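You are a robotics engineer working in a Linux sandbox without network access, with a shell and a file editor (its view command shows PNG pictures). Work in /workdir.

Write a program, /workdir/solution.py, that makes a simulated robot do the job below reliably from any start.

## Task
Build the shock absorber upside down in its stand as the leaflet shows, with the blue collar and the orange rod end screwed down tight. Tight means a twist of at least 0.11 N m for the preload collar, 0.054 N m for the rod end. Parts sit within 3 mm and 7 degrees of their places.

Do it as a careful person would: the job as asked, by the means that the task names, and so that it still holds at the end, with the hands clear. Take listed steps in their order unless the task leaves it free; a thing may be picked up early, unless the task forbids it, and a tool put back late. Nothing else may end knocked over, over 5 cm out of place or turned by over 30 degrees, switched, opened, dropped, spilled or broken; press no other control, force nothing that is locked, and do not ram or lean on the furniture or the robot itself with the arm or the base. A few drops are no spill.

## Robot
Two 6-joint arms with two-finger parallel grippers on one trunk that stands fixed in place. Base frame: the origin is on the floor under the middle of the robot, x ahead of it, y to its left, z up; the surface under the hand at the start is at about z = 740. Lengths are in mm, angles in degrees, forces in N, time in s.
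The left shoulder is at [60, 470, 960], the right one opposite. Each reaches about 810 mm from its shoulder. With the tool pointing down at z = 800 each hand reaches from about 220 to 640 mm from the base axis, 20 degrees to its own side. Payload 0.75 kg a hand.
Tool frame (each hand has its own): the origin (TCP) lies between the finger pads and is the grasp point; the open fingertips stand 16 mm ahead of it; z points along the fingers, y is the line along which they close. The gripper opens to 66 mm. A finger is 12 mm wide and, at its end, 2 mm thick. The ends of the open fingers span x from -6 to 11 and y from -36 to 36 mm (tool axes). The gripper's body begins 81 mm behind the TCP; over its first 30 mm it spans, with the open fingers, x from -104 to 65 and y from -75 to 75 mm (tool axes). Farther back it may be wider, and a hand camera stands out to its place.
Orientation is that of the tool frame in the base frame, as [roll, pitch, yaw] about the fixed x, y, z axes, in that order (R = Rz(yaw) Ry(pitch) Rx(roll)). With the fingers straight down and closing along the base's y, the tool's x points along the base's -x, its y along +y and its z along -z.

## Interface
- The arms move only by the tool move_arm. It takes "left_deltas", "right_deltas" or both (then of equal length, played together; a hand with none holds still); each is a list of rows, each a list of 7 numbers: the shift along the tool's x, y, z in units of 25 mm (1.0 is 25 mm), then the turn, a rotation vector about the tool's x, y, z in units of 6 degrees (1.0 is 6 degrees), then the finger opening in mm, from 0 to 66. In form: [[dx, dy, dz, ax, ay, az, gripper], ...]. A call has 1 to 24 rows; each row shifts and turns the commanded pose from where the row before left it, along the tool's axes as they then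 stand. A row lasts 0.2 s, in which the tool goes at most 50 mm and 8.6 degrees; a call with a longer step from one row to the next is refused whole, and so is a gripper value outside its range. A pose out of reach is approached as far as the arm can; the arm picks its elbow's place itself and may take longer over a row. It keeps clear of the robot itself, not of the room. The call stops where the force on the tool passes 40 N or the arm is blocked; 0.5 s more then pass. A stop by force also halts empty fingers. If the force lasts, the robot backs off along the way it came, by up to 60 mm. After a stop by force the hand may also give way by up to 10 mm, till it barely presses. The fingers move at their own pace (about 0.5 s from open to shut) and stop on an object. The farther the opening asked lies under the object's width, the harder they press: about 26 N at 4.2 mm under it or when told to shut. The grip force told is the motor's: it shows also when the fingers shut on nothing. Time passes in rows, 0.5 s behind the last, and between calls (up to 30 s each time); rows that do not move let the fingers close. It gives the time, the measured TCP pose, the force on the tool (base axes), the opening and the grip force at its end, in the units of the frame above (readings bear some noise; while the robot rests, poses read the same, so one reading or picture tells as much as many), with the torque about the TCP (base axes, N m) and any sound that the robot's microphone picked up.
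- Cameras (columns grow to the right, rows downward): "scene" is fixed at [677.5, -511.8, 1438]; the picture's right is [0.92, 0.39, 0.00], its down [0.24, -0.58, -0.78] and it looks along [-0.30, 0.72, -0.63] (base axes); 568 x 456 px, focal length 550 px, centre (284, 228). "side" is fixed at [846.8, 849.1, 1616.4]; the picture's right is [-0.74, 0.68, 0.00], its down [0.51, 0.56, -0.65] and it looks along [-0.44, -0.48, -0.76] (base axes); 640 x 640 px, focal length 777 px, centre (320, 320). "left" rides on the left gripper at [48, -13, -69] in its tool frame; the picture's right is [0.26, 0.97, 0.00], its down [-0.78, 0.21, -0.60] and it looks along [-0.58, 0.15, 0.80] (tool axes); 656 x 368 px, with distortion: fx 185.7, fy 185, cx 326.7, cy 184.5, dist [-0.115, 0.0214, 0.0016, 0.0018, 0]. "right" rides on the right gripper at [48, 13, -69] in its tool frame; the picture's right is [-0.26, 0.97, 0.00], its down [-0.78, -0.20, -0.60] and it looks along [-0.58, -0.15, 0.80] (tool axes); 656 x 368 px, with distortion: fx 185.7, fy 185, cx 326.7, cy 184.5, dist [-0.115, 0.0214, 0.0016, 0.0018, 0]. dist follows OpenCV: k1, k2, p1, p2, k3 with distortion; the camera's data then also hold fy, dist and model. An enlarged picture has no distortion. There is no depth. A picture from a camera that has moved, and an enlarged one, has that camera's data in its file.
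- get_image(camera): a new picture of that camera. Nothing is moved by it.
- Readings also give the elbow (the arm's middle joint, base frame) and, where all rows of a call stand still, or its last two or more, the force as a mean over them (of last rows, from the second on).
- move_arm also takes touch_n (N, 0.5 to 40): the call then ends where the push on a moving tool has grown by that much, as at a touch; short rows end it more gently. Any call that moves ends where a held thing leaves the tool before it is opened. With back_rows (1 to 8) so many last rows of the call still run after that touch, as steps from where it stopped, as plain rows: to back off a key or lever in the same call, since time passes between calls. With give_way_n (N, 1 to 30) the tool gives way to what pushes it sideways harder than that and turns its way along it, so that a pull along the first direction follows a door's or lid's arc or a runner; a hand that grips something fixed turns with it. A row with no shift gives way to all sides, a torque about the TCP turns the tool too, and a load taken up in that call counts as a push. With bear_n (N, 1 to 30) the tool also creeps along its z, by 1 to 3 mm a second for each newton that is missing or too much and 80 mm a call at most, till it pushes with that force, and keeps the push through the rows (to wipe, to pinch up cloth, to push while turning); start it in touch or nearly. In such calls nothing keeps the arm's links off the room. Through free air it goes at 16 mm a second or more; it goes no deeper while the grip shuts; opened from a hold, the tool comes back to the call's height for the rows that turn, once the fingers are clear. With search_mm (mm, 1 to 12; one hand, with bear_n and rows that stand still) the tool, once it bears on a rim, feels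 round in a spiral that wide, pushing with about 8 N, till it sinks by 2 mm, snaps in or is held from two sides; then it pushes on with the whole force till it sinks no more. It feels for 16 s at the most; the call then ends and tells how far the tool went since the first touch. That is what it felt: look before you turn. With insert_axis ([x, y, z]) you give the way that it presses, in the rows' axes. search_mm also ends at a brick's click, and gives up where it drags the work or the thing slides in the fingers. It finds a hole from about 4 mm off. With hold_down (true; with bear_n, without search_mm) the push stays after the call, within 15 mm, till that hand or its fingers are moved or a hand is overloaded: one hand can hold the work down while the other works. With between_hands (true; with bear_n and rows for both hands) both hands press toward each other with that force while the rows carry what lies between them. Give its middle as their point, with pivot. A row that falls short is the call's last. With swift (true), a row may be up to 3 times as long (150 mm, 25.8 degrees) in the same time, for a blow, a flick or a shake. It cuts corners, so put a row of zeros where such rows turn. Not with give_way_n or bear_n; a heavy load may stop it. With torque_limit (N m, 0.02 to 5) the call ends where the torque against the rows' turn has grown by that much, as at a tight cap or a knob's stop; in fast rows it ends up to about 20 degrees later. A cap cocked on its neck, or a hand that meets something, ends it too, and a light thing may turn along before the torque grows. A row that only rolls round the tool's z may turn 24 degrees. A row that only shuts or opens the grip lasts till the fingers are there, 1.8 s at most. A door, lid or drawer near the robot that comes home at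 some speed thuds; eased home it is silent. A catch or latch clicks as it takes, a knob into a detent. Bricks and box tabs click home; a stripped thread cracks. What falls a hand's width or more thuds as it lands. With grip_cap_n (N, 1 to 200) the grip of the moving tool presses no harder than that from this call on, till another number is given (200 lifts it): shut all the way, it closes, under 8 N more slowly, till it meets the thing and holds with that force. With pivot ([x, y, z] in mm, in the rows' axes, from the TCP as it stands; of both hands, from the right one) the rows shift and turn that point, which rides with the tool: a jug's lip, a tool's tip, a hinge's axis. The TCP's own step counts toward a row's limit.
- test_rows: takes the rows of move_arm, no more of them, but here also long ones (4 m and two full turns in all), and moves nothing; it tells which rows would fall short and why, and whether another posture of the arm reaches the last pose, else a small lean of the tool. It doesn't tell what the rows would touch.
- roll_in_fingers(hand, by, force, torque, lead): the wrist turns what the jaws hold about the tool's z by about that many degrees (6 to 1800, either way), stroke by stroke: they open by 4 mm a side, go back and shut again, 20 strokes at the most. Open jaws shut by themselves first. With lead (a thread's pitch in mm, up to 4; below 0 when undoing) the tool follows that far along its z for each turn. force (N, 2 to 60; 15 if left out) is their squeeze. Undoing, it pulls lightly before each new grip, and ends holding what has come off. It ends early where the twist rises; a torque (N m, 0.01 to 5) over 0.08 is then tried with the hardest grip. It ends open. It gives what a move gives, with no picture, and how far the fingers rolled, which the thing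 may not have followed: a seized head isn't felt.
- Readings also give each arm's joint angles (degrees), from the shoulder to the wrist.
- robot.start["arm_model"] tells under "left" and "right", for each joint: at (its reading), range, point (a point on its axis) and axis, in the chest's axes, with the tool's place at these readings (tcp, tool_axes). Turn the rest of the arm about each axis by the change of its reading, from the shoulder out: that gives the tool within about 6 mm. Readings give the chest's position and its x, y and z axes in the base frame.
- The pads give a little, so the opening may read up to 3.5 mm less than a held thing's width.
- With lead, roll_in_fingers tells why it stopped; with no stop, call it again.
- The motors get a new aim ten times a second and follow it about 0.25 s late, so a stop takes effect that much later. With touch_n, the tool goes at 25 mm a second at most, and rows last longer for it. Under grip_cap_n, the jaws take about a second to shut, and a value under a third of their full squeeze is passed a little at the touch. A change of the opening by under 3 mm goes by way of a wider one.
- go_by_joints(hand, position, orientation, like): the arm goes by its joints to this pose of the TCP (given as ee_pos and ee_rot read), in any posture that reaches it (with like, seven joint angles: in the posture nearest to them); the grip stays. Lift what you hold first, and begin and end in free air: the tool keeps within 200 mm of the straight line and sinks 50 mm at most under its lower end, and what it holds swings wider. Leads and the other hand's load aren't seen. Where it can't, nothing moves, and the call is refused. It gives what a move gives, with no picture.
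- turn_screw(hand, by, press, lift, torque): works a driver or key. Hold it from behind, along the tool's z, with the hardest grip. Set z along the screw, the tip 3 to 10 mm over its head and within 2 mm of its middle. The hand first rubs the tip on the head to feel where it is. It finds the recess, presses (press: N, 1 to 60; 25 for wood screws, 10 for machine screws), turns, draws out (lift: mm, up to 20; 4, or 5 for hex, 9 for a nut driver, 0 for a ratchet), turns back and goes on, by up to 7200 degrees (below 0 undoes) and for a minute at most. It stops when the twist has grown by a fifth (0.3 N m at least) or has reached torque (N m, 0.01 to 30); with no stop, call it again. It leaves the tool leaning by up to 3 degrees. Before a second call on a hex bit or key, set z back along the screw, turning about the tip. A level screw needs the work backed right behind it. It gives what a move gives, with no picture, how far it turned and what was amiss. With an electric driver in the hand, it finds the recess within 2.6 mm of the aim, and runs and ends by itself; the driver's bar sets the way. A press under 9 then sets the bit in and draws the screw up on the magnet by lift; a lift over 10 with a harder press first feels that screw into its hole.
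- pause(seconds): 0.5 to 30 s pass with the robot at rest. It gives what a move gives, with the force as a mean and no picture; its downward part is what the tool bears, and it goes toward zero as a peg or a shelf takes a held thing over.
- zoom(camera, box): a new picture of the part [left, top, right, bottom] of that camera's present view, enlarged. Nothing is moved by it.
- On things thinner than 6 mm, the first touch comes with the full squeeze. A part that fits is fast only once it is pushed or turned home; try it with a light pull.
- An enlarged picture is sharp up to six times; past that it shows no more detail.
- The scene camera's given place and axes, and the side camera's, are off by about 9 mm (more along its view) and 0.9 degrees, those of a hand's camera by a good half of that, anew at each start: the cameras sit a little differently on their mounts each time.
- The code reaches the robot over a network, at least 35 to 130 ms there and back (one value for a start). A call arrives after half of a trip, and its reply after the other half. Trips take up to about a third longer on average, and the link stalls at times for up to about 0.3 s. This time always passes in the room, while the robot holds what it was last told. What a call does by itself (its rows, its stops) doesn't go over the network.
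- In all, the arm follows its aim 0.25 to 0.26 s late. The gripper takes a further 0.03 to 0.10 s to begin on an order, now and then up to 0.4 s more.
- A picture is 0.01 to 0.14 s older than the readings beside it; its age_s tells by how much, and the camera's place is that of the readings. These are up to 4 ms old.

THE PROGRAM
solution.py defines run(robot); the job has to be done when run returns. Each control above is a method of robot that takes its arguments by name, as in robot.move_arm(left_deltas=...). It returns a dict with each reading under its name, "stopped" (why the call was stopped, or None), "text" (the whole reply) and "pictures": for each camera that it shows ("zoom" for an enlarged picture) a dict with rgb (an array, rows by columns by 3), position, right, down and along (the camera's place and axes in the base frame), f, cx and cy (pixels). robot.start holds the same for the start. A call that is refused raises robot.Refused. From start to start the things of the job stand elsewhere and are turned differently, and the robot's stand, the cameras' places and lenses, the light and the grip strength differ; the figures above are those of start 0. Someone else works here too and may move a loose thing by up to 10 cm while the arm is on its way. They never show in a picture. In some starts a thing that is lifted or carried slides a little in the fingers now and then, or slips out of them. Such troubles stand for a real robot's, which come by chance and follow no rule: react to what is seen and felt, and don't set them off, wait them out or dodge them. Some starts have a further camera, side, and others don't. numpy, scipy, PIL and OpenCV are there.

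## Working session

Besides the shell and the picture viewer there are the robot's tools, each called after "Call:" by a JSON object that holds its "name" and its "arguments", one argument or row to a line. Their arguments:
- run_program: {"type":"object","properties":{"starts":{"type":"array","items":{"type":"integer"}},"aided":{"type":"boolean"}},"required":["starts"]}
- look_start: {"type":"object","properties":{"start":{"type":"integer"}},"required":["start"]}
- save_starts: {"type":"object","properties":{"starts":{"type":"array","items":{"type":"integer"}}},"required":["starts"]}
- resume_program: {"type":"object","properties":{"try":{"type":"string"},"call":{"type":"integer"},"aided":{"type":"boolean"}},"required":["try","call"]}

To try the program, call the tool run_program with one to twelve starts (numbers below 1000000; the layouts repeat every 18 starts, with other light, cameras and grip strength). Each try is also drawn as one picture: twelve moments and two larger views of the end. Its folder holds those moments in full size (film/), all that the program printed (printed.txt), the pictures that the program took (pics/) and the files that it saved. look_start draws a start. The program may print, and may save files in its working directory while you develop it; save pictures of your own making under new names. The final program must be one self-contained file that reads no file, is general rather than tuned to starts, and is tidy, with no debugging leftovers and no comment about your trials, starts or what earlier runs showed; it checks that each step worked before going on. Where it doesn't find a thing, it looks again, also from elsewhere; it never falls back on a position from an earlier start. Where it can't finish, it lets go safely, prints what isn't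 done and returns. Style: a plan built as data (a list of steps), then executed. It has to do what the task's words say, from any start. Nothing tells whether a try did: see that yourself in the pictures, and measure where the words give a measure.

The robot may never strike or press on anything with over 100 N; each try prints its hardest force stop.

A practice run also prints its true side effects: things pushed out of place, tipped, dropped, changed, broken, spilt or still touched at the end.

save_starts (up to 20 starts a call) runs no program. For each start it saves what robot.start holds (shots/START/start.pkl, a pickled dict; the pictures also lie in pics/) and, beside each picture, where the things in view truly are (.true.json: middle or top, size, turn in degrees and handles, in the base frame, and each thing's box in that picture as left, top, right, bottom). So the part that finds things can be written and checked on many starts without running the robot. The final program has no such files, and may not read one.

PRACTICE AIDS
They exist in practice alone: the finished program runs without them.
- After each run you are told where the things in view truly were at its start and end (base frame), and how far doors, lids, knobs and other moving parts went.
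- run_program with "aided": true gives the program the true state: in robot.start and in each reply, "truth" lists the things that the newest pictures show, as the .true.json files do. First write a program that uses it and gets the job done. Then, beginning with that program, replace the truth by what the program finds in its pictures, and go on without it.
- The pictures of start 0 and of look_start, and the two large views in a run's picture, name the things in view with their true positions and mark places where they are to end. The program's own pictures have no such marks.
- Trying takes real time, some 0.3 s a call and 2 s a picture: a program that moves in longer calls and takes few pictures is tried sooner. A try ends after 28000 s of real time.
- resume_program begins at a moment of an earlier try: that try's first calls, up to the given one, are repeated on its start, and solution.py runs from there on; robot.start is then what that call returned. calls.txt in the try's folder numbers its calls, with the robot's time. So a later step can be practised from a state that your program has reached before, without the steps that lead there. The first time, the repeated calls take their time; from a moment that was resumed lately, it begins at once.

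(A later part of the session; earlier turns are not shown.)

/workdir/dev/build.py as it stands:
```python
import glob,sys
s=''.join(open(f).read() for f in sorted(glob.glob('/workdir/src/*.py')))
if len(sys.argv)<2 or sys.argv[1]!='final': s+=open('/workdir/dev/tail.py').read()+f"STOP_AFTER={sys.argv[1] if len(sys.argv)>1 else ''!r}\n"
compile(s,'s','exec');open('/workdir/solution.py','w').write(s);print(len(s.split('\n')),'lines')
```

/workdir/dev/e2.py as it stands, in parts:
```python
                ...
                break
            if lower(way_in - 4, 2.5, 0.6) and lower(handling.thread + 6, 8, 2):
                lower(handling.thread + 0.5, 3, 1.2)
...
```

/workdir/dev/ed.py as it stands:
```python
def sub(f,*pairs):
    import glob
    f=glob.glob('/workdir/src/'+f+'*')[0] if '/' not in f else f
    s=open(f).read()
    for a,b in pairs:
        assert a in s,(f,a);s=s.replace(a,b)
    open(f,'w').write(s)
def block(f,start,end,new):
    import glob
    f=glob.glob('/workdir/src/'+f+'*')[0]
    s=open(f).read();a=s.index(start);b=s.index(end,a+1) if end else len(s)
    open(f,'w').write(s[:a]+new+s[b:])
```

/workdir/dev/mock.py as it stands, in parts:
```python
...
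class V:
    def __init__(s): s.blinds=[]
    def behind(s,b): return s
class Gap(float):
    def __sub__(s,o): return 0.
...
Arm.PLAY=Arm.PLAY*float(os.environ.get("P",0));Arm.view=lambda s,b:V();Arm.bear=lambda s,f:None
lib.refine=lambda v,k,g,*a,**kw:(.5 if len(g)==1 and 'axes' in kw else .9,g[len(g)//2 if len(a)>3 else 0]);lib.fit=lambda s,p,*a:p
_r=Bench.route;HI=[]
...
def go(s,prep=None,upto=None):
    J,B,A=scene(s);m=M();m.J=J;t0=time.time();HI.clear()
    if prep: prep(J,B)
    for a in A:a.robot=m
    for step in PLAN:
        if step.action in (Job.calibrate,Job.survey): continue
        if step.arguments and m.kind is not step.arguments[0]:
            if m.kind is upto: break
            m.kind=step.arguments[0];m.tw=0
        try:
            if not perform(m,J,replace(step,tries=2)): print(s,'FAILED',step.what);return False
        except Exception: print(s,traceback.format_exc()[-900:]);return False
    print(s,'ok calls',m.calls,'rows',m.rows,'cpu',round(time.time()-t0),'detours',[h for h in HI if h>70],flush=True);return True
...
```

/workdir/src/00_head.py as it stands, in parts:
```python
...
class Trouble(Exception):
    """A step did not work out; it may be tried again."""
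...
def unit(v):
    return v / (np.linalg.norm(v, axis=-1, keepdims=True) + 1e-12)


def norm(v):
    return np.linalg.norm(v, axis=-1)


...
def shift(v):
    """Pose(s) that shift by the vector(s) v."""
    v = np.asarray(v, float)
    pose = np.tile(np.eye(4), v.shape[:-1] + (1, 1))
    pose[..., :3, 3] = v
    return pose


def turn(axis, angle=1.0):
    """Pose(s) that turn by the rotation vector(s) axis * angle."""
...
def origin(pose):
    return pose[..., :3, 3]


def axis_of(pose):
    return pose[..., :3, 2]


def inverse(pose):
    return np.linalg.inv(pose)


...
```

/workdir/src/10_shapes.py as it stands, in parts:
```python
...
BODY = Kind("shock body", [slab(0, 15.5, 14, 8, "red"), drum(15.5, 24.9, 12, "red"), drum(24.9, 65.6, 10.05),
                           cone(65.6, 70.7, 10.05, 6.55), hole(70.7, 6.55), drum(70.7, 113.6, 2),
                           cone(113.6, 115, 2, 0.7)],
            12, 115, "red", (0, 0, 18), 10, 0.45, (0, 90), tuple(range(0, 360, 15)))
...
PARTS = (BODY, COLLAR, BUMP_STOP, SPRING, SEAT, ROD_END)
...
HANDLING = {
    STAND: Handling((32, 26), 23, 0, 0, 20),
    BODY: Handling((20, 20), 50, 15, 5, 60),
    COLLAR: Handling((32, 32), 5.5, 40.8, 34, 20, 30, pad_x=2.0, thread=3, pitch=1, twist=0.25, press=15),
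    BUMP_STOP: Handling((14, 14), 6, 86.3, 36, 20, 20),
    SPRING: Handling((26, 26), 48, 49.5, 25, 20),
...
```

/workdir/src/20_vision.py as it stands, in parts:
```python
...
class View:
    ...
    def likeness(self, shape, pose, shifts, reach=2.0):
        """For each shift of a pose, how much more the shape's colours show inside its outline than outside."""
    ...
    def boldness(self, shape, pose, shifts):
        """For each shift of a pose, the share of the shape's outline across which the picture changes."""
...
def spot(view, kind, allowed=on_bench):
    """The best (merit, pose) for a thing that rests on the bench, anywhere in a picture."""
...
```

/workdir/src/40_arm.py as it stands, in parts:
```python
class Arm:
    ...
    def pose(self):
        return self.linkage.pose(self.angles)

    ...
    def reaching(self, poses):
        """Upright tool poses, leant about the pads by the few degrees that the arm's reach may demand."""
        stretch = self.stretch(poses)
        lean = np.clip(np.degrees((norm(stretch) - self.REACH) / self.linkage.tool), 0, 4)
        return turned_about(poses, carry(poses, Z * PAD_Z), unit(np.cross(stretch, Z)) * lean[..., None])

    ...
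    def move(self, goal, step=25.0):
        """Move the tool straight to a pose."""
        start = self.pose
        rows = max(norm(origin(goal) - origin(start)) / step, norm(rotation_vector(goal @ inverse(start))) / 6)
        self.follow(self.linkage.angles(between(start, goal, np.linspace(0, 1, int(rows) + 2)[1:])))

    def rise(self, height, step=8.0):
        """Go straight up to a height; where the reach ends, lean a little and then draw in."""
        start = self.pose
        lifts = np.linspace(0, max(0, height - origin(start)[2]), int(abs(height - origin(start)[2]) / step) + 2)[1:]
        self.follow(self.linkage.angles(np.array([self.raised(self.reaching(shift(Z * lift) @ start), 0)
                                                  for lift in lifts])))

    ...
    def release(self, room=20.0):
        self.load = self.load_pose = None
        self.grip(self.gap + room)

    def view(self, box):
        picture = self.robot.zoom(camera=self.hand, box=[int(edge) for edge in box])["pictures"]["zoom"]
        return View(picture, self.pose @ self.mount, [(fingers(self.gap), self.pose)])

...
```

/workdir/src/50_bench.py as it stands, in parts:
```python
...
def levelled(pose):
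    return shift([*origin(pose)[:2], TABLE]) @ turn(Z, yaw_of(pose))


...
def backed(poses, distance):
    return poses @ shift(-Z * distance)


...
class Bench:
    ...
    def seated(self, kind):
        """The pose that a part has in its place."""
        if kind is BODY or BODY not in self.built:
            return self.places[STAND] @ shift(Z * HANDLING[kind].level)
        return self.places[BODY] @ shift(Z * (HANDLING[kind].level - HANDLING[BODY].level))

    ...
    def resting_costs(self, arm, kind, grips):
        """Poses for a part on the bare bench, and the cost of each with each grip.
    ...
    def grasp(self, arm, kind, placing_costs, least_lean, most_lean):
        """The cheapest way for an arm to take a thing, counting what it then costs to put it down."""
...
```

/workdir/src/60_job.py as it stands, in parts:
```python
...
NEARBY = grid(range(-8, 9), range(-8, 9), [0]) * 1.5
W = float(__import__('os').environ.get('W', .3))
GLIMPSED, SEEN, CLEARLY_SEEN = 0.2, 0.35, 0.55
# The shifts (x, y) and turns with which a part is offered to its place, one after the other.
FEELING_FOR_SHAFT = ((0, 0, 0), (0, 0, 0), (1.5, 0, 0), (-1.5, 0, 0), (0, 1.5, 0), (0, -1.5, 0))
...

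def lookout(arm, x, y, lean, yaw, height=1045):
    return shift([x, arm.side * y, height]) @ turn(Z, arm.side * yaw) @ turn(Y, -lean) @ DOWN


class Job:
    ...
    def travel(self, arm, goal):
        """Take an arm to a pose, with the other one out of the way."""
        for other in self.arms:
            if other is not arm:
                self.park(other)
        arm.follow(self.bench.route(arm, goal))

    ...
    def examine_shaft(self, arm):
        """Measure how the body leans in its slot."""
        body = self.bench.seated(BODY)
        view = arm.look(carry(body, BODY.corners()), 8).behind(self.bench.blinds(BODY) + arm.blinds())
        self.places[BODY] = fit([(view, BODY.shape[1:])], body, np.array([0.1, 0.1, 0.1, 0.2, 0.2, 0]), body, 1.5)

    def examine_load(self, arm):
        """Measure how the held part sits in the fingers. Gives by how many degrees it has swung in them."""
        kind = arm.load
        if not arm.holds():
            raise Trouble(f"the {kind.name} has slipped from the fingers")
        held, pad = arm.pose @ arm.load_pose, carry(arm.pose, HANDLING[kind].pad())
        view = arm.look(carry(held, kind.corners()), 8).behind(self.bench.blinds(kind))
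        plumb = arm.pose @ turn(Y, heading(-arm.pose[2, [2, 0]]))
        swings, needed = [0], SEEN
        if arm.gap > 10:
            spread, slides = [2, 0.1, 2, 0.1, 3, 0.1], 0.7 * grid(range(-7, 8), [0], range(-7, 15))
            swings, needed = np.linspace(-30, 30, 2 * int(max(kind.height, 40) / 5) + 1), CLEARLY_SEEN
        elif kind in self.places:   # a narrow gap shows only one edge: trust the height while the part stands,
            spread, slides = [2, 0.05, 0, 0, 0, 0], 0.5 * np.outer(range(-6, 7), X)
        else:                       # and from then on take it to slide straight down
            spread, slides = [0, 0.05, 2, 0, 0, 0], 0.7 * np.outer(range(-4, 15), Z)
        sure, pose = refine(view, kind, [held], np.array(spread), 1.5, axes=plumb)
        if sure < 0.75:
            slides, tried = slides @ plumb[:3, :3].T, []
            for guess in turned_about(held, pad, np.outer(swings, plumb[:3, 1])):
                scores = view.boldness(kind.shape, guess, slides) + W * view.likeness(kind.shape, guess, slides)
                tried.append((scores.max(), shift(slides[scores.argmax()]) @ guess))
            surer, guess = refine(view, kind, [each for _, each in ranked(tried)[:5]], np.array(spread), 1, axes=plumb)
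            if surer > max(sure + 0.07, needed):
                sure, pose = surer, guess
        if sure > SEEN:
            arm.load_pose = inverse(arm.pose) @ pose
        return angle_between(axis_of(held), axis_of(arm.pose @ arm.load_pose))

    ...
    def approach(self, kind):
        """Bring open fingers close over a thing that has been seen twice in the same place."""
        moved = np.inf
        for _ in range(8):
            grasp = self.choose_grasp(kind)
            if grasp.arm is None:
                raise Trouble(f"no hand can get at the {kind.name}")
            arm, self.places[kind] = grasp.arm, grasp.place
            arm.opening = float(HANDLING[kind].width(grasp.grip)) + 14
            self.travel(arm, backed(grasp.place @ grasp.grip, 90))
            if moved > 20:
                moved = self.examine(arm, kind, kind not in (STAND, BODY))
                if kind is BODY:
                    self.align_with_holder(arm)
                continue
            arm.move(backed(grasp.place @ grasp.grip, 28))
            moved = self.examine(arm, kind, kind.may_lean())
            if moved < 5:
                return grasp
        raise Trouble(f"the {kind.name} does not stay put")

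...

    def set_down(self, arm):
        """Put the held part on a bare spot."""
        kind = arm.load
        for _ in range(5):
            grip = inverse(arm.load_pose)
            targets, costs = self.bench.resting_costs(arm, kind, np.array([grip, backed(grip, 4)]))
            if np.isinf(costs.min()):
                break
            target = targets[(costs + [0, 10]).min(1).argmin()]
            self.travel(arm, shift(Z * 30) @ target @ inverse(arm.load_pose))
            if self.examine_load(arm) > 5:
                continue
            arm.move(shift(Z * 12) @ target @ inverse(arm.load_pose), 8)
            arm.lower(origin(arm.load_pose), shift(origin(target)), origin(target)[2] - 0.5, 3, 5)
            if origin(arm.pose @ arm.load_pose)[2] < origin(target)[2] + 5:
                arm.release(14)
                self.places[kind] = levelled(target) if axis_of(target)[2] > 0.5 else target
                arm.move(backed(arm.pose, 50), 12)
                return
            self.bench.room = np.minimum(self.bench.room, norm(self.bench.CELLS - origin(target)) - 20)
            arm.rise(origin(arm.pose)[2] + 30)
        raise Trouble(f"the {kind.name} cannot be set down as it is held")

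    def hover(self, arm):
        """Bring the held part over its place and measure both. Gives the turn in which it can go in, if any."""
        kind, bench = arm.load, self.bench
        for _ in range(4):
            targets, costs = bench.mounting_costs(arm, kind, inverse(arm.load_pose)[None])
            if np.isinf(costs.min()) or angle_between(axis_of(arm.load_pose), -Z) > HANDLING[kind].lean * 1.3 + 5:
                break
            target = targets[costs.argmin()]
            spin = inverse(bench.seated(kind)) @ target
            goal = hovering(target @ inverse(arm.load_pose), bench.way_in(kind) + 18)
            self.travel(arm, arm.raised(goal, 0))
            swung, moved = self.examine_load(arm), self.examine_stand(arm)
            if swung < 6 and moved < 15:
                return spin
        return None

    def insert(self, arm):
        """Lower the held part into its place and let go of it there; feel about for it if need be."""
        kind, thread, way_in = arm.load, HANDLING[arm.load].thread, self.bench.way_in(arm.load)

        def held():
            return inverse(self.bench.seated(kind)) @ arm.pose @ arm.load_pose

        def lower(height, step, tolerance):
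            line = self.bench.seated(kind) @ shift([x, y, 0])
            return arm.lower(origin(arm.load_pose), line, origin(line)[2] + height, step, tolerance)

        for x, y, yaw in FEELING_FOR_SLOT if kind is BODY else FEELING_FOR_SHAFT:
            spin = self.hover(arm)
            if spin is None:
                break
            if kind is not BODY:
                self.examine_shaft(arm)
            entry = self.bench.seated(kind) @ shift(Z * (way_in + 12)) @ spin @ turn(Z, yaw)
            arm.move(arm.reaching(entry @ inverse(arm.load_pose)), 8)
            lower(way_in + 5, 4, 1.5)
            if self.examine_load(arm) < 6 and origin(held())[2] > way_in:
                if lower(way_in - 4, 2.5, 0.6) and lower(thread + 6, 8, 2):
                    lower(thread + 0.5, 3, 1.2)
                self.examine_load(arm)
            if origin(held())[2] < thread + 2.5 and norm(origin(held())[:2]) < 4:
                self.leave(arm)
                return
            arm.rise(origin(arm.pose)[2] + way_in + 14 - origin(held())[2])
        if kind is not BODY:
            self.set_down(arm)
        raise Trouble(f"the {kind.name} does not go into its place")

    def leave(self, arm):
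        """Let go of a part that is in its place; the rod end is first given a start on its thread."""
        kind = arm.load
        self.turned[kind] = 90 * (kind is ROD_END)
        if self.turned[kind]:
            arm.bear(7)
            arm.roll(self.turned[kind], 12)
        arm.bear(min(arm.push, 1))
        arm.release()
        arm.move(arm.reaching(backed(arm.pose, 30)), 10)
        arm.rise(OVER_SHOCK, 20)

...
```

```bash
cd /workdir/dev; export OMP_NUM_THREADS=1 OPENBLAS_NUM_THREADS=1; python - <<'E'
from ed import *
sub('60',("W = float(__import__('os').environ.get('W', .3))\n",""),(" + W * view.likeness(kind.shape, guess, slides)",""))
block('60',"# The shifts (x, y) and turns","\n\ndef lookout",'''# The shifts (along the camera's uncertain direction) and turns with which a part is offered to its place.
FEELING_FOR_SHAFT = ((0, 0), (0, 0), (1.5, 0), (-1.5, 0), (3, 0), (-3, 0))
FEELING_FOR_SLOT = ((0, 0), (0, 8), (0, -8), (2, 0), (-2, 0), (0, 16), (0, -16))
''')
block('60',"    def set_down(self, arm):","    def hover(self",'''    def set_down(self, arm):
        """Put the held part on a bare spot."""
        kind = arm.load
        for leeway in (5, 8, 14, 20, 30):
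            grip = inverse(arm.load_pose)
            targets, costs = self.bench.resting_costs(arm, kind, backed(grip, np.c_[[0, 4, 12]]))
            if np.isinf(costs.min()):
                break
            target = targets[(costs + [0, 10, 20]).min(1).argmin()]
            self.travel(arm, shift(Z * 30) @ target @ inverse(arm.load_pose))
            if self.examine_load(arm) > leeway:
                continue
            arm.move(shift(Z * 12) @ target @ inverse(arm.load_pose), 8)
            arm.lower(origin(arm.load_pose), shift(origin(target)), origin(target)[2] - 0.5, 3, 5)
            if origin(arm.pose @ arm.load_pose)[2] < origin(target)[2] + leeway:
                arm.release(14)
                self.places[kind] = levelled(target) if axis_of(target)[2] > 0.5 else target
                arm.move(backed(arm.pose, 50), 12)
                return
            self.bench.room = np.minimum(self.bench.room, norm(self.bench.CELLS - origin(target)) - 20)
            arm.rise(origin(arm.pose)[2] + 30)
        raise Trouble(f"the {kind.name} cannot be set down as it is held")

''')
block('60',"    def insert(self, arm):","    def leave(self",'''    def insert(self, arm):
        """Lower the held part into its place and let go of it there; feel about for it if need be."""
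        kind, handling, way_in = arm.load, HANDLING[arm.load], self.bench.way_in(arm.load)

        def foot():
            return origin(inverse(self.bench.seated(kind)) @ arm.pose @ arm.load_pose)

        def lower(height, step, tolerance, aside=0.0):
            line = shift(aside * unit(arm.pose[:3, 0] * [1, 1, 0])) @ self.bench.seated(kind)
            return arm.lower(origin(arm.load_pose), line, origin(line)[2] + height, step, tolerance)

        for offset, yaw in FEELING_FOR_SLOT if kind is BODY else FEELING_FOR_SHAFT:
            spin = self.hover(arm)
            if spin is None:
                break
            if kind is not BODY:
                self.examine_shaft(arm)
            entry = self.bench.seated(kind) @ shift(Z * (way_in + 12)) @ spin @ turn(Z, yaw)
            arm.move(arm.reaching(entry @ inverse(arm.load_pose)), 8)
            lower(way_in + 5, 4, 1.5, offset)
            if self.examine_load(arm) < 6 and (foot()[2] > way_in or norm(foot()[:2]) < 2):
                if lower(way_in - 4, 2.5, 0.6, offset) and lower(handling.thread + 6, 8, 2):
                    lower(handling.thread + 0.5, 3, 1.2, offset)
                self.examine_load(arm)
            if foot()[2] < handling.caught and norm(foot()[:2]) < 4 + abs(offset):
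                self.leave(arm)
                return
            arm.rise(origin(arm.pose)[2] + way_in + 14 - foot()[2])
        if kind is not BODY:
            self.set_down(arm)
        raise Trouble(f"the {kind.name} does not go into its place")

''')
sub('60',("if lower(way_in - 4, 2.5, 0.6, offset) and lower(handling.thread + 6, 8, 2):","if lower(way_in - 4, 2.5, 0.6) and lower(handling.thread + 6, 8, 2):"),
("3, 1.2, offset)","3, 1.2)"),("4, 1.5, offset)","4, 1.5)"),("def lower(height, step, tolerance, aside=0.0):","def lower(height, step, tolerance):"),("shift(aside * unit(","shift(offset * unit("),
("""            if grasp.arm is None:
                raise""","""            if grasp.arm is None:
                for arm in self.arms:
                    arm.snags.clear()
                if kind in PARTS:
                    del self.places[kind]
                raise"""))
E
cd ..; grep -h "lower to" runs/027_*/trace.txt | awk '{print $5}' | sort | uniq -c; grep -H "lower to .* False" runs/02[57]_*/trace.txt | grep -v "start87\|027_start85\|027_start82\|025_start81" | cut -c6-300
```

```text
     27 False
    259 True
025_start72/trace.txt: 427       lower to 739.5 False (2.0,-2.8,12.5|2) (2.8,-3.3,13.0|2) (1.8,-3.2,13.8|1)
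025_start72/trace.txt: 556       lower to 865.2 False (0.0,-1.2,2.5|2) (-0.9,-1.1,1.4|4) (-0.6,-0.8,1.5|6) (-0.7,-0.4,1.2|5) (0.1,-0.1,1.6|1) (-0.2,0.3,1.4|12) (-0.1,0.4,1.4|14) (-0.2,0.3,1.4|16) (-0.6,0.4,1.4|18) (2.5,-1.0,1.3|3)
025_start74/trace.txt: 496       lower to 739.5 False (0.4,1.7,11.8|3) (0.6,1.7,8.1|1) (0.1,1.3,3.8|2) (0.2,2.2,0.6|3) (0.6,2.6,0.6|3) (0.2,1.1,0.6|4) (0.3,1.1,0.6|7) (0.6,1.6,0.5|6) (0.8,1.8,0.5|10) (0.8,1.7,0.6|3)
025_start75/trace.txt: 175       lower to 739.5 False (-0.6,0.1,8.1|2) (-0.5,0.8,4.3|2) (-0.7,0.4,1.8|6) (-0.1,1.4,1.5|9) (-0.0,1.7,1.5|10) (0.1,1.9,1.5|12) (0.6,2.7,1.5|14) (0.8,3.1,1.6|1)
025_start75/trace.txt: 446       lower to 739.5 False (2.1,2.2,10.1|3) (0.3,-0.3,5.8|3) (-0.6,-1.5,2.2|3) (-0.3,-0.7,2.1|6) (0.7,0.6,1.9|10) (2.0,3.7,1.9|10) (1.9,3.5,1.9|4)
025_start75/trace.txt: 545       lower to 866.6 False (0.2,-0.1,8.3|1) (0.1,-0.2,4.6|3) (-0.6,-0.0,0.8|7) (-0.4,0.2,0.8|8) (-0.7,-0.8,0.7|10) (0.1,0.6,0.9|8) (0.2,0.4,0.9|4) (-0.3,-0.5,0.7|10) (-0.5,-1.2,0.6|14) (-0.4,-0.8,0.6|12) (0.3,0.1,0.8|11) (0.3,0.0,0.8|11) (0.2,-0.3,0.8|13) (1.9,2.9,1.0
025_start77/trace.txt: 510       lower to 867.3 False (0.2,-1.4,5.4|2) (1.3,0.6,4.7|-1) (-0.2,-0.4,4.3|0) (1.1,0.6,1.3|8) (1.1,0.7,1.4|3) (0.8,0.4,1.4|5) (-0.7,-0.2,1.2|5) (-0.9,-0.4,1.2|8) (-0.8,-0.4,1.2|8) (0.3,1.4,1.4|10) (0.2,0.6,1.3|12) (0.1,0.5,1.3|12) (-0.2,0.0,1.2|14) (-0.3,-0.0,1.2|16)
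025_start80/trace.txt: 131       lower to 766.1 False (1.2,1.1,7.0|0) (-1.2,0.9,7.1|2) (-0.5,0.3,6.8|1) (0.3,-0.7,6.2|1) (0.2,-0.1,6.0|2) (0.8,0.7,2.2|4) (0.1,0.6,1.5|4) (-0.1,0.4,1.5|5) (-0.9,0.1,1.3|8) (-0.7,0.1,1.3|9) (-0.7,0.0,1.3|8) (-0.6,-0.0,1.3|7) (-0.5,0.1,1.3|9) (-0.5,0.1,1.3|9) (-0.6
025_start80/trace.txt: 178       lower to 761.0 False (2.2,2.1,5.1|4) (2.0,2.0,5.2|2) (0.0,0.4,5.5|4) (-2.9,-2.0,4.9|10) (-2.6,-2.0,5.0|6) (-1.2,-1.2,5.0|7) (-1.5,-1.6,4.7|14) (2.6,1.7,4.9|2)
025_start80/trace.txt: 201       lower to 761.2 False (-1.7,0.4,4.1|10) (-2.7,-0.7,3.6|14) (0.8,1.7,4.2|5) (2.3,2.8,4.1|1)
025_start80/trace.txt: 223       lower to 755.6 False (0.6,-0.5,5.7|7) (-0.4,-0.8,5.4|10) (-3.3,-2.7,4.7|10) (-2.2,-2.1,4.8|3)
025_start80/trace.txt: 568       lower to 789.5 False (-0.3,0.3,1.1|6) (-1.2,-0.1,1.0|11) (-1.7,-0.4,0.9|11) (-1.7,-0.4,0.9|9) (0.2,0.5,0.7|9) (0.3,0.4,0.7|13) (0.1,0.1,0.6|14) (0.1,-0.0,0.5|16) (-0.7,-0.5,0.4|18) (2.2,1.3,0.6|4) (3.5,2.5,0.7|3)
025_start80/trace.txt: 602       lower to 789.8 False (-0.8,-0.3,2.1|7) (-0.9,-0.4,2.0|10) (-1.6,-0.7,1.9|14) (-1.5,-0.6,1.9|13) (-0.1,0.6,1.8|11) (-0.3,0.6,1.7|14) (4.1,3.0,1.8|2)
025_start83/trace.txt: 525       lower to 850.0 False (0.5,0.6,2.7|2) (-0.2,-0.3,1.2|6) (-0.5,-1.5,0.9|10) (-0.5,-1.5,0.9|11) (0.1,-0.2,0.7|10) (0.0,-0.3,0.7|13) (0.1,-0.5,0.6|14) (-0.1,-1.0,0.9|14) (0.4,3.7,0.8|5) (0.7,5.2,1.1|3)
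025_start83/trace.txt: 640       lower to 865.9 False (-0.4,1.7,5.4|1) (0.2,-0.5,5.1|2) (0.6,0.0,1.3|5) (0.5,-0.0,1.3|6) (0.3,-0.0,1.5|9) (-0.1,-0.8,1.3|12) (-0.1,-0.8,1.3|13) (-0.2,-0.1,1.3|8) (-0.2,-0.5,1.3|12) (-0.3,-0.6,1.4|13) (0.1,2.2,1.6|2)
025_start85/trace.txt: 220       lower to 739.5 False (1.4,-1.4,10.7|1) (2.0,0.2,8.7|2) (-0.2,-0.0,5.0|1) (-0.5,-0.5,2.1|4) (-0.4,-0.3,2.1|8) (0.6,1.9,2.1|10) (0.6,1.9,2.1|12) (0.4,1.5,2.2|4)
025_start85/trace.txt: 373       lower to 739.5 False (-0.0,0.8,8.1|2) (-0.2,0.4,4.2|2) (0.1,1.2,1.7|5) (0.1,1.3,1.7|7) (0.2,1.4,1.6|9) (0.2,1.6,1.6|12) (0.4,2.0,1.4|15) (0.4,1.9,1.5|4)
025_start85/trace.txt: 512       lower to 739.5 False (1.0,-2.6,6.7|1) (0.7,-2.5,2.8|6) (1.5,1.0,2.4|10) (1.7,1.7,2.4|13) (1.8,2.9,2.3|14) (0.6,1.2,2.5|4) (-1.0,-1.3,2.6|3)
025_start85/trace.txt: 602       lower to 739.5 False (-0.8,-2.2,10.0|2) (-0.1,0.4,5.7|2) (-0.2,0.7,2.0|3) (0.0,0.5,2.0|7) (0.5,-0.8,1.9|9) (0.6,-1.0,1.9|11) (0.5,-0.7,1.9|2)
025_start85/trace.txt: 627       lower to 739.5 False (-0.1,0.2,11.8|2) (-0.0,0.0,7.3|2) (-0.3,-0.4,3.1|2) (0.3,-1.2,2.4|10) (0.5,-1.4,2.4|12) (0.7,-1.7,2.4|15) (0.2,-1.1,2.4|2)
025_start85/trace.txt: 679       lower to 739.5 False (-1.9,0.9,10.0|2) (-0.7,-0.1,4.3|1) (-0.9,-0.2,2.9|8) (-0.7,-0.6,2.9|10) (-0.3,-0.8,2.9|15) (-0.4,-0.6,2.8|1)
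025_start85/trace.txt: 719       lower to 739.5 False (1.0,0.6,9.9|1) (1.1,0.7,5.4|2) (1.2,0.5,2.9|8) (1.3,0.5,2.8|13) (1.8,-0.3,2.8|17) (1.2,0.5,3.1|1)
025_start85/trace.txt: 745       lower to 739.5 False (-0.7,1.4,11.2|2) (-1.5,2.7,6.8|1) (-0.4,0.2,3.0|5) (0.2,-0.9,2.9|10) (0.5,-1.2,2.9|13) (0.0,-0.7,2.9|2)
025_start85/trace.txt: 771       lower to 739.5 False (-1.1,1.4,8.4|2) (-0.5,0.5,5.9|3) (-0.8,0.9,3.4|7) (-0.4,0.6,3.4|12) (0.3,-0.8,3.1|16) (-1.1,0.6,3.3|2)
025_start86/trace.txt: 194       lower to 739.5 False (-0.8,1.4,5.4|1) (-1.0,1.1,1.8|7) (-0.4,1.9,1.7|12) (0.0,2.8,1.9|15) (0.1,2.8,1.9|14) (0.1,2.7,1.8|15) (-1.1,-1.3,1.8|1)
025_start86/trace.txt: 412       lower to 739.5 False (0.1,-3.4,3.6|3) (1.1,-1.3,0.8|11) (1.1,-1.1,0.8|13) (1.4,-0.2,0.9|14) (1.5,0.3,1.0|16) (3.0,3.8,0.8|18) (2.9,3.4,0.4|13) (-0.7,-0.8,-0.2|2)
025_start86/trace.txt: 691       lower to 866.6 False (0.3,-0.1,8.5|2) (0.4,-0.1,3.7|3) (0.8,-0.2,0.8|6) (0.6,-0.2,0.8|4) (0.4,-0.2,0.8|4) (-0.2,-0.4,0.6|8) (-0.5,-0.5,0.6|10) (-0.6,-0.4,0.6|12) (-0.3,-0.2,0.6|12) (-0.4,-0.3,0.6|13) (-0.3,-0.1,0.6|11) (-0.4,-0.1,0.6|12) (2.2,1.2,1.0|3)
027_start104/trace.txt: 649       lower to 739.5 False (-1.7,1.1,10.3|2) (-0.7,1.5,7.4|2) (-0.6,1.5,4.3|2) (0.2,2.4,1.2|2) (2.1,1.8,3.1|3) (1.6,1.4,2.5|3) (0.1,0.5,1.8|3) (0.6,1.1,1.4|4) (1.2,2.1,1.6|5) (0.9,1.0,1.9|3) (1.9,2.3,1.7|5) (0.9,0.7,2.0|2) (1.1,1.4,1.9|6) (1.8,2.9,2.2|7) (1.5,1.2,2.1
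027_start73/trace.txt: 690       lower to 739.5 False (-1.9,-2.9,6.8|2) (-1.3,-1.3,3.1|5) (-0.3,1.0,2.8|10) (-0.4,0.7,2.9|1)
027_start78/trace.txt: 319       lower to 864.3 False (0.6,1.2,7.9|1) (1.0,1.4,7.3|0) (-0.5,-0.2,6.9|2) (-1.1,-1.2,4.2|4) (-1.0,-1.1,4.1|6) (1.7,0.6,4.4|4) (0.9,0.6,4.3|6) (0.3,0.1,4.2|7) (-1.0,-1.0,4.1|10) (0.9,0.7,4.3|1)
027_start88/trace.txt: 593       lower to 739.5 False (-0.8,-1.1,7.7|2) (-0.5,-0.4,4.0|1) (-0.8,-0.5,2.2|10) (-0.2,0.1,2.2|11) (-0.3,0.1,2.2|2)
```

```bash
cd /workdir/dev; export OMP_NUM_THREADS=1 OPENBLAS_NUM_THREADS=1; sed -i 's/    for a in A:a.robot=m/    for a in A:a.robot=m;a.snags.append(shift([300,0,1500]))/' mock.py; sed -i 's/^FAKE = .*/FAKE = {}/' tail.py
python - <<'E'
from ed import *
sub('/workdir/dev/mock.py',("    def behind(s,b): return s","    def behind(s,b): return s\n    def boldness(s,a,b,c): return np.zeros(len(c))"),("(.5 if len(g)==1 and 'axes' in kw else .9,","(.5 if 'axes' in kw else .9,"))
E
python mock.py "range(0,18,2)" > /tmp/a.txt 2>&1 & python mock.py "range(1,18,2)" > /tmp/b.txt 2>&1; wait; cat /tmp/a.txt /tmp/b.txt; python build.py; python lint.py | grep -v unused | head
```

```text
0 ok calls 326 rows 2072 cpu 49 detours []
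2 ok calls 381 rows 2611 cpu 74 detours [85]
4 ok calls 343 rows 2315 cpu 38 detours []
6 ok calls 296 rows 1863 cpu 24 detours []
8 ok calls 377 rows 2600 cpu 57 detours []
10 ok calls 308 rows 1878 cpu 28 detours [84]
12 ok calls 279 rows 1594 cpu 19 detours []
14 ok calls 372 rows 2583 cpu 50 detours [127]
16 ok calls 374 rows 2544 cpu 51 detours [87]
1 ok calls 364 rows 2668 cpu 56 detours []
3 ok calls 342 rows 2239 cpu 48 detours [83]
5 ok calls 300 rows 2007 cpu 40 detours []
7 ok calls 284 rows 1748 cpu 30 detours []
9 ok calls 358 rows 2603 cpu 57 detours []
11 ok calls 362 rows 2508 cpu 49 detours []
13 ok calls 350 rows 2588 cpu 62 detours [115]
15 ok calls 300 rows 1965 cpu 28 detours []
17 ok calls 324 rows 2004 cpu 31 detours []
1944 lines
```

```bash
cd /workdir; cp -r src snap/src028
```

```text
(no output)
```

Call:
{"name": "run_program", "arguments": {
  "starts": [108,110,111,112,113,114,116,118,119,121,122,123],
  "aided": true
}}

```text
start 108: the program ran to its end; ended at 1145 s after 800 calls; force stops 1, the hardest at 40 N; side effects: none; picture: runs/028_start108/film.png
truly, at the start (base frame, mm): shock stand middle [352.0, 237.0, 755.0], turned 163.0 degrees; shock body middle [413.0, 45.0, 804.0], turned -90.0 degrees; bump stop middle [320.0, -178.0, 745.0], turned -29.0 degrees; coil spring middle [398.0, 115.0, 772.0], turned -135.0 degrees; spring seat middle [316.0, 12.0, 749.0], turned -116.0 degrees; preload collar middle [299.0, 150.0, 744.0], turned 94.0 degrees; rod end middle [458.0, -77.0, 753.0], turned 86.0 degrees; shock parts holder middle [381.0, -5.0, 751.0], turned -90.0 degrees; throttle lever middle [540.0, -71.0, 796.0], slid to -0.0 (shut -22.0, open 22.0); transmitter power switch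 middle [528.0, -108.0, 780.0], turned to -12.0 degrees (shut -12.0, open 12.0); steering wheel middle [546.0, -155.0, 789.0], turned to -0.0 degrees (shut -35.0, open 35.0); transmitter battery middle [563.0, -105.0, 786.0], turned -86.0 degrees; spare tailgate middle [543.0, 364.0, 745.0], turned -101.0 degrees; radio transmitter middle [557.0, -114.0, 788.0], turned -86.0 degrees; spare hood middle [561.0, 200.0, 744.0], turned -77.0 degrees; lamp board jig middle [535.0, 40.0, 749.0], turned -90.0 degrees
truly, at the end (base frame, mm): shock stand middle [343.0, 254.0, 755.0], turned 146.0 degrees; shock body middle [343.0, 254.0, 813.0], turned -37.0 degrees; bump stop middle [343.0, 254.0, 832.0], turned -102.0 degrees; coil spring middle [343.0, 254.0, 821.0], turned -128.0 degrees; spring seat middle [343.0, 254.0, 855.0], turned -156.0 degrees; preload collar middle [343.0, 254.0, 785.0], turned 83.0 degrees; rod end middle [343.0, 254.0, 875.0], turned 175.0 degrees; temperature dial middle [412.0, -452.0, 816.0], turned to 0.0 degrees (shut 0.0, open 240.0); soldering station middle [517.0, -450.0, 794.0], turned -90.0 degrees; leaflet middle [343.0, 601.0, 873.0], turned -89.0 degrees; sandpaper sheet middle [333.0, -446.0, 741.0], its own corners [[356.0, -394.0, 740.0], [277.0, -436.0, 740.0], [310.0, -498.0, 740.0], [389.0, -456.0, 740.0]], 100% lying open; left front truck wheel middle [254.0, -606.0, 793.0], turned to 0.0 degrees (shut 0.0, open 360.0); iron cord middle [484.0, -325.0, 748.0]; right front truck wheel middle [446.0, -606.0, 793.0], turned to 0.0 degrees (shut 0.0, open 360.0); spare tailgate middle [543.0, 364.0, 745.0], turned -101.0 degrees; small spanner middle [490.0, -545.0, 741.0], turned -148.0 degrees
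truly, parts that move: throttle lever slides from -22 (shut) to 22 (open) mm: -0 at the start, -0 to -0 on the way, -0 at the end; transmitter power switch turns from -12 (shut) to 12 (open) degrees: -12 at the start, -12 to -12 on the way, -12 at the end; steering wheel turns from -35 (shut) to 35 (open) degrees: -0 at the start, -0 to -0 on the way, -0 at the end; temperature dial turns from 0 (shut) to 240 (open) degrees: 0 at the start, 0 to 0 on the way, 0 at the end; right tow shackle turns from 0 (shut) to 100 (open) degrees: 0 at the start, 0 to 0 on the way, 0 at the end; left tow shackle turns from 0 (shut) to 100 (open) degrees: 0 at the start, 0 to 0 on the way, 0 at the end; left front truck wheel turns from 0 (shut) to 360 (open) degrees: 0 at the start, 0 to 0 on the way, 0 at the end; right front truck wheel turns from 0 (shut) to 360 (open) degrees: 0 at the start, 0 to 0 on the way, 0 at the end
put the preload collar on: the left arm was stopped: stopped in row 3 (left hand): the force on the tool passed its limit at 40 N (the readings are from after the stop); the commanded pose is now the measured one
put the rod end on: the rod end has moved
The shock absorber is built.

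start 110: the program ran to its end; ended at 921 s after 387 calls; force stops 0; side effects: none; picture: runs/028_start110/film.png
truly, at the start (base frame, mm): shock stand middle [482.0, 187.0, 755.0], turned -66.0 degrees; shock body middle [512.0, 31.0, 804.0], turned -94.0 degrees; bump stop middle [449.0, -140.0, 745.0], turned 140.0 degrees; coil spring middle [370.0, 1.0, 772.0], turned -21.0 degrees; spring seat middle [519.0, -194.0, 746.0], turned 39.0 degrees; preload collar middle [534.0, -58.0, 750.0], turned -67.0 degrees; rod end middle [384.0, -66.0, 753.0], turned 83.0 degrees; shock parts holder middle [476.0, -16.0, 751.0], turned -94.0 degrees; throttle lever middle [640.0, -121.0, 796.0], slid to -0.0 (shut -22.0, open 22.0); transmitter power switch middle [628.0, -158.0, 780.0], turned to -12.0 degrees (shut -12.0, open 12.0); steering wheel middle [646.0, -205.0, 789.0], turned to -0.0 degrees (shut -35.0, open 35.0); transmitter battery middle [663.0, -155.0, 786.0], turned -86.0 degrees; radio transmitter middle [657.0, -164.0, 788.0], turned -86.0 degrees; lamp board jig middle [635.0, -10.0, 749.0], turned -90.0 degrees; iron cord middle [584.0, -375.0, 748.0]; soldering station switch middle [494.0, -454.0, 762.0], turned to -12.0 degrees (shut -12.0, open 12.0)
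truly, at the end (base frame, mm): shock stand middle [482.0, 187.0, 755.0], turned -66.0 degrees; shock body middle [482.0, 187.0, 813.0], turned -64.0 degrees; bump stop middle [449.0, -140.0, 745.0], turned 140.0 degrees; coil spring middle [370.0, 1.0, 772.0], turned -21.0 degrees; spring seat middle [519.0, -194.0, 746.0], turned 39.0 degrees; preload collar middle [338.0, 38.0, 744.0], turned 60.0 degrees; rod end middle [384.0, -66.0, 753.0], turned 83.0 degrees; leaflet middle [442.0, 505.0, 873.0], turned -90.0 degrees; temperature dial middle [512.0, -502.0, 816.0], turned to 0.0 degrees (shut 0.0, open 240.0); soldering station switch middle [494.0, -454.0, 762.0], turned to -12.0 degrees (shut -12.0, open 12.0); sandpaper sheet middle [433.0, -496.0, 741.0], its own corners [[456.0, -444.0, 740.0], [377.0, -486.0, 740.0], [410.0, -548.0, 740.0], [489.0, -506.0, 740.0]], 100% lying open; left front truck wheel middle [354.0, -656.0, 793.0], turned to 0.0 degrees (shut 0.0, open 360.0); soldering station middle [617.0, -500.0, 794.0], turned -90.0 degrees; iron cord middle [584.0, -375.0, 748.0]
truly, parts that move: throttle lever slides from -22 (shut) to 22 (open) mm: -0 at the start, -0 to -0 on the way, -0 at the end; transmitter power switch turns from -12 (shut) to 12 (open) degrees: -12 at the start, -12 to -12 on the way, -12 at the end; steering wheel turns from -35 (shut) to 35 (open) degrees: -0 at the start, -0 to -0 on the way, -0 at the end; soldering station switch turns from -12 (shut) to 12 (open) degrees: -12 at the start, -12 to -12 on the way, -12 at the end; left tow shackle turns from 0 (shut) to 100 (open) degrees: 0 at the start, 0 to 0 on the way, 0 at the end; temperature dial turns from 0 (shut) to 240 (open) degrees: 0 at the start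, 0 to 0 on the way, 0 at the end; right tow shackle turns from 0 (shut) to 100 (open) degrees: 0 at the start, 0 to 0 on the way, 0 at the end; left front truck wheel turns from 0 (shut) to 360 (open) degrees: 0 at the start, 0 to 0 on the way, 0 at the end
put the preload collar on: the preload collar is not where it was
put the preload collar on: the preload collar is not where it was
put the preload collar on: the preload collar is not where it was
put the preload collar on: the preload collar is not where it was
put the preload collar on: the preload collar is not where it was
put the preload collar on: the preload collar is not where it was
Not done: put the preload collar on; screw the preload collar tight; put the bump stop on; put the coil spring on; put the spring seat on; put the rod end on; screw the rod end tight; look the finished shock over; take the hands clear

start 111: the program ran to its end; ended at 2337 s after 1383 calls; force stops 0; side effects: none; picture: runs/028_start111/film.png
truly, at the start (base frame, mm): shock stand middle [375.0, 115.0, 755.0], turned 62.0 degrees; shock body middle [389.0, -75.0, 804.0], turned -80.0 degrees; bump stop middle [462.0, -5.0, 745.0], turned 61.0 degrees; coil spring middle [388.0, 14.0, 772.0], turned 71.0 degrees; spring seat middle [469.0, -85.0, 746.0], turned 104.0 degrees; preload collar middle [312.0, -207.0, 748.0], turned 169.0 degrees; rod end middle [252.0, 11.0, 753.0], turned 57.0 degrees; spare tailgate middle [543.0, 214.0, 745.0], turned -101.0 degrees; leaflet middle [360.0, 445.0, 873.0], turned -89.0 degrees; shock parts holder middle [366.0, -130.0, 751.0], turned -80.0 degrees; spare hood middle [561.0, 50.0, 744.0], turned -77.0 degrees; roof hatch middle [543.0, 363.0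, 744.0], turned -73.0 degrees; sponge middle [670.0, 140.0, 756.0]; throttle lever middle [540.0, -221.0, 796.0], slid to -0.0 (shut -22.0, open 22.0); lamp board jig middle [535.0, -110.0, 749.0], turned -90.0 degrees; paint cup middle [650.0, 355.0, 771.0], turned -90.0 degrees
truly, at the end (base frame, mm): shock stand middle [375.0, 115.0, 755.0], turned 62.0 degrees; shock body middle [262.0, 94.0, 750.0], turned 17.0 degrees; bump stop middle [462.0, -5.0, 745.0], turned 61.0 degrees; coil spring middle [388.0, 14.0, 772.0], turned 71.0 degrees; spring seat middle [469.0, -85.0, 746.0], turned 104.0 degrees; preload collar middle [312.0, -207.0, 748.0], turned 170.0 degrees; rod end middle [252.0, 11.0, 753.0], turned 57.0 degrees; leaflet middle [360.0, 445.0, 873.0], turned -89.0 degrees; temperature dial middle [412.0, -602.0, 816.0], turned to 0.0 degrees (shut 0.0, open 240.0); left tow shackle middle [322.0, -660.0, 827.0], turned to 0.0 degrees (shut 0.0, open 100.0); right tow shackle middle [378.0, -660.0, 827.0], turned to 0.0 degrees (shut 0.0, open 100.0); soldering station middle [517.0, -600.0, 794.0], turned -90.0 degrees; steering wheel middle [546.0, -305.0, 789.0], turned to -0.0 degrees (shut -35.0, open 35.0); iron cord middle [484.0, -475.0, 748.0]; transmitter power switch middle [528.0, -258.0, 780.0], turned to -12.0 degrees (shut -12.0, open 12.0); sandpaper sheet middle [333.0, -596.0, 741.0], its own corners [[356.0, -544.0, 740.0], [277.0, -586.0, 740.0], [310.0, -648.0, 740.0], [389.0, -606.0, 740.0]], 100% lying open
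truly, parts that move: throttle lever slides from -22 (shut) to 22 (open) mm: -0 at the start, -0 to -0 on the way, -0 at the end; transmitter power switch turns from -12 (shut) to 12 (open) degrees: -12 at the start, -12 to -12 on the way, -12 at the end; steering wheel turns from -35 (shut) to 35 (open) degrees: -0 at the start, -0 to -0 on the way, -0 at the end; temperature dial turns from 0 (shut) to 240 (open) degrees: 0 at the start, 0 to 0 on the way, 0 at the end; left tow shackle turns from 0 (shut) to 100 (open) degrees: 0 at the start, 0 to 0 on the way, 0 at the end; right tow shackle turns from 0 (shut) to 100 (open) degrees: 0 at the start, 0 to 0 on the way, 0 at the end
put the shock body into the stand: the right arm was stopped: stopped in row 6 (right hand): the held thing left the tool; the commanded pose is now the measured one
put the shock body into the stand: the right arm was stopped: stopped in row 4 (right hand): the held thing left the tool; the commanded pose is now the measured one
put the shock body into the stand: the right arm was stopped: it fell short
put the shock body into the stand: the right arm was stopped: it fell short
put the shock body into the stand: the right arm was stopped: it fell short
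put the shock body into the stand: the right arm was stopped: it fell short
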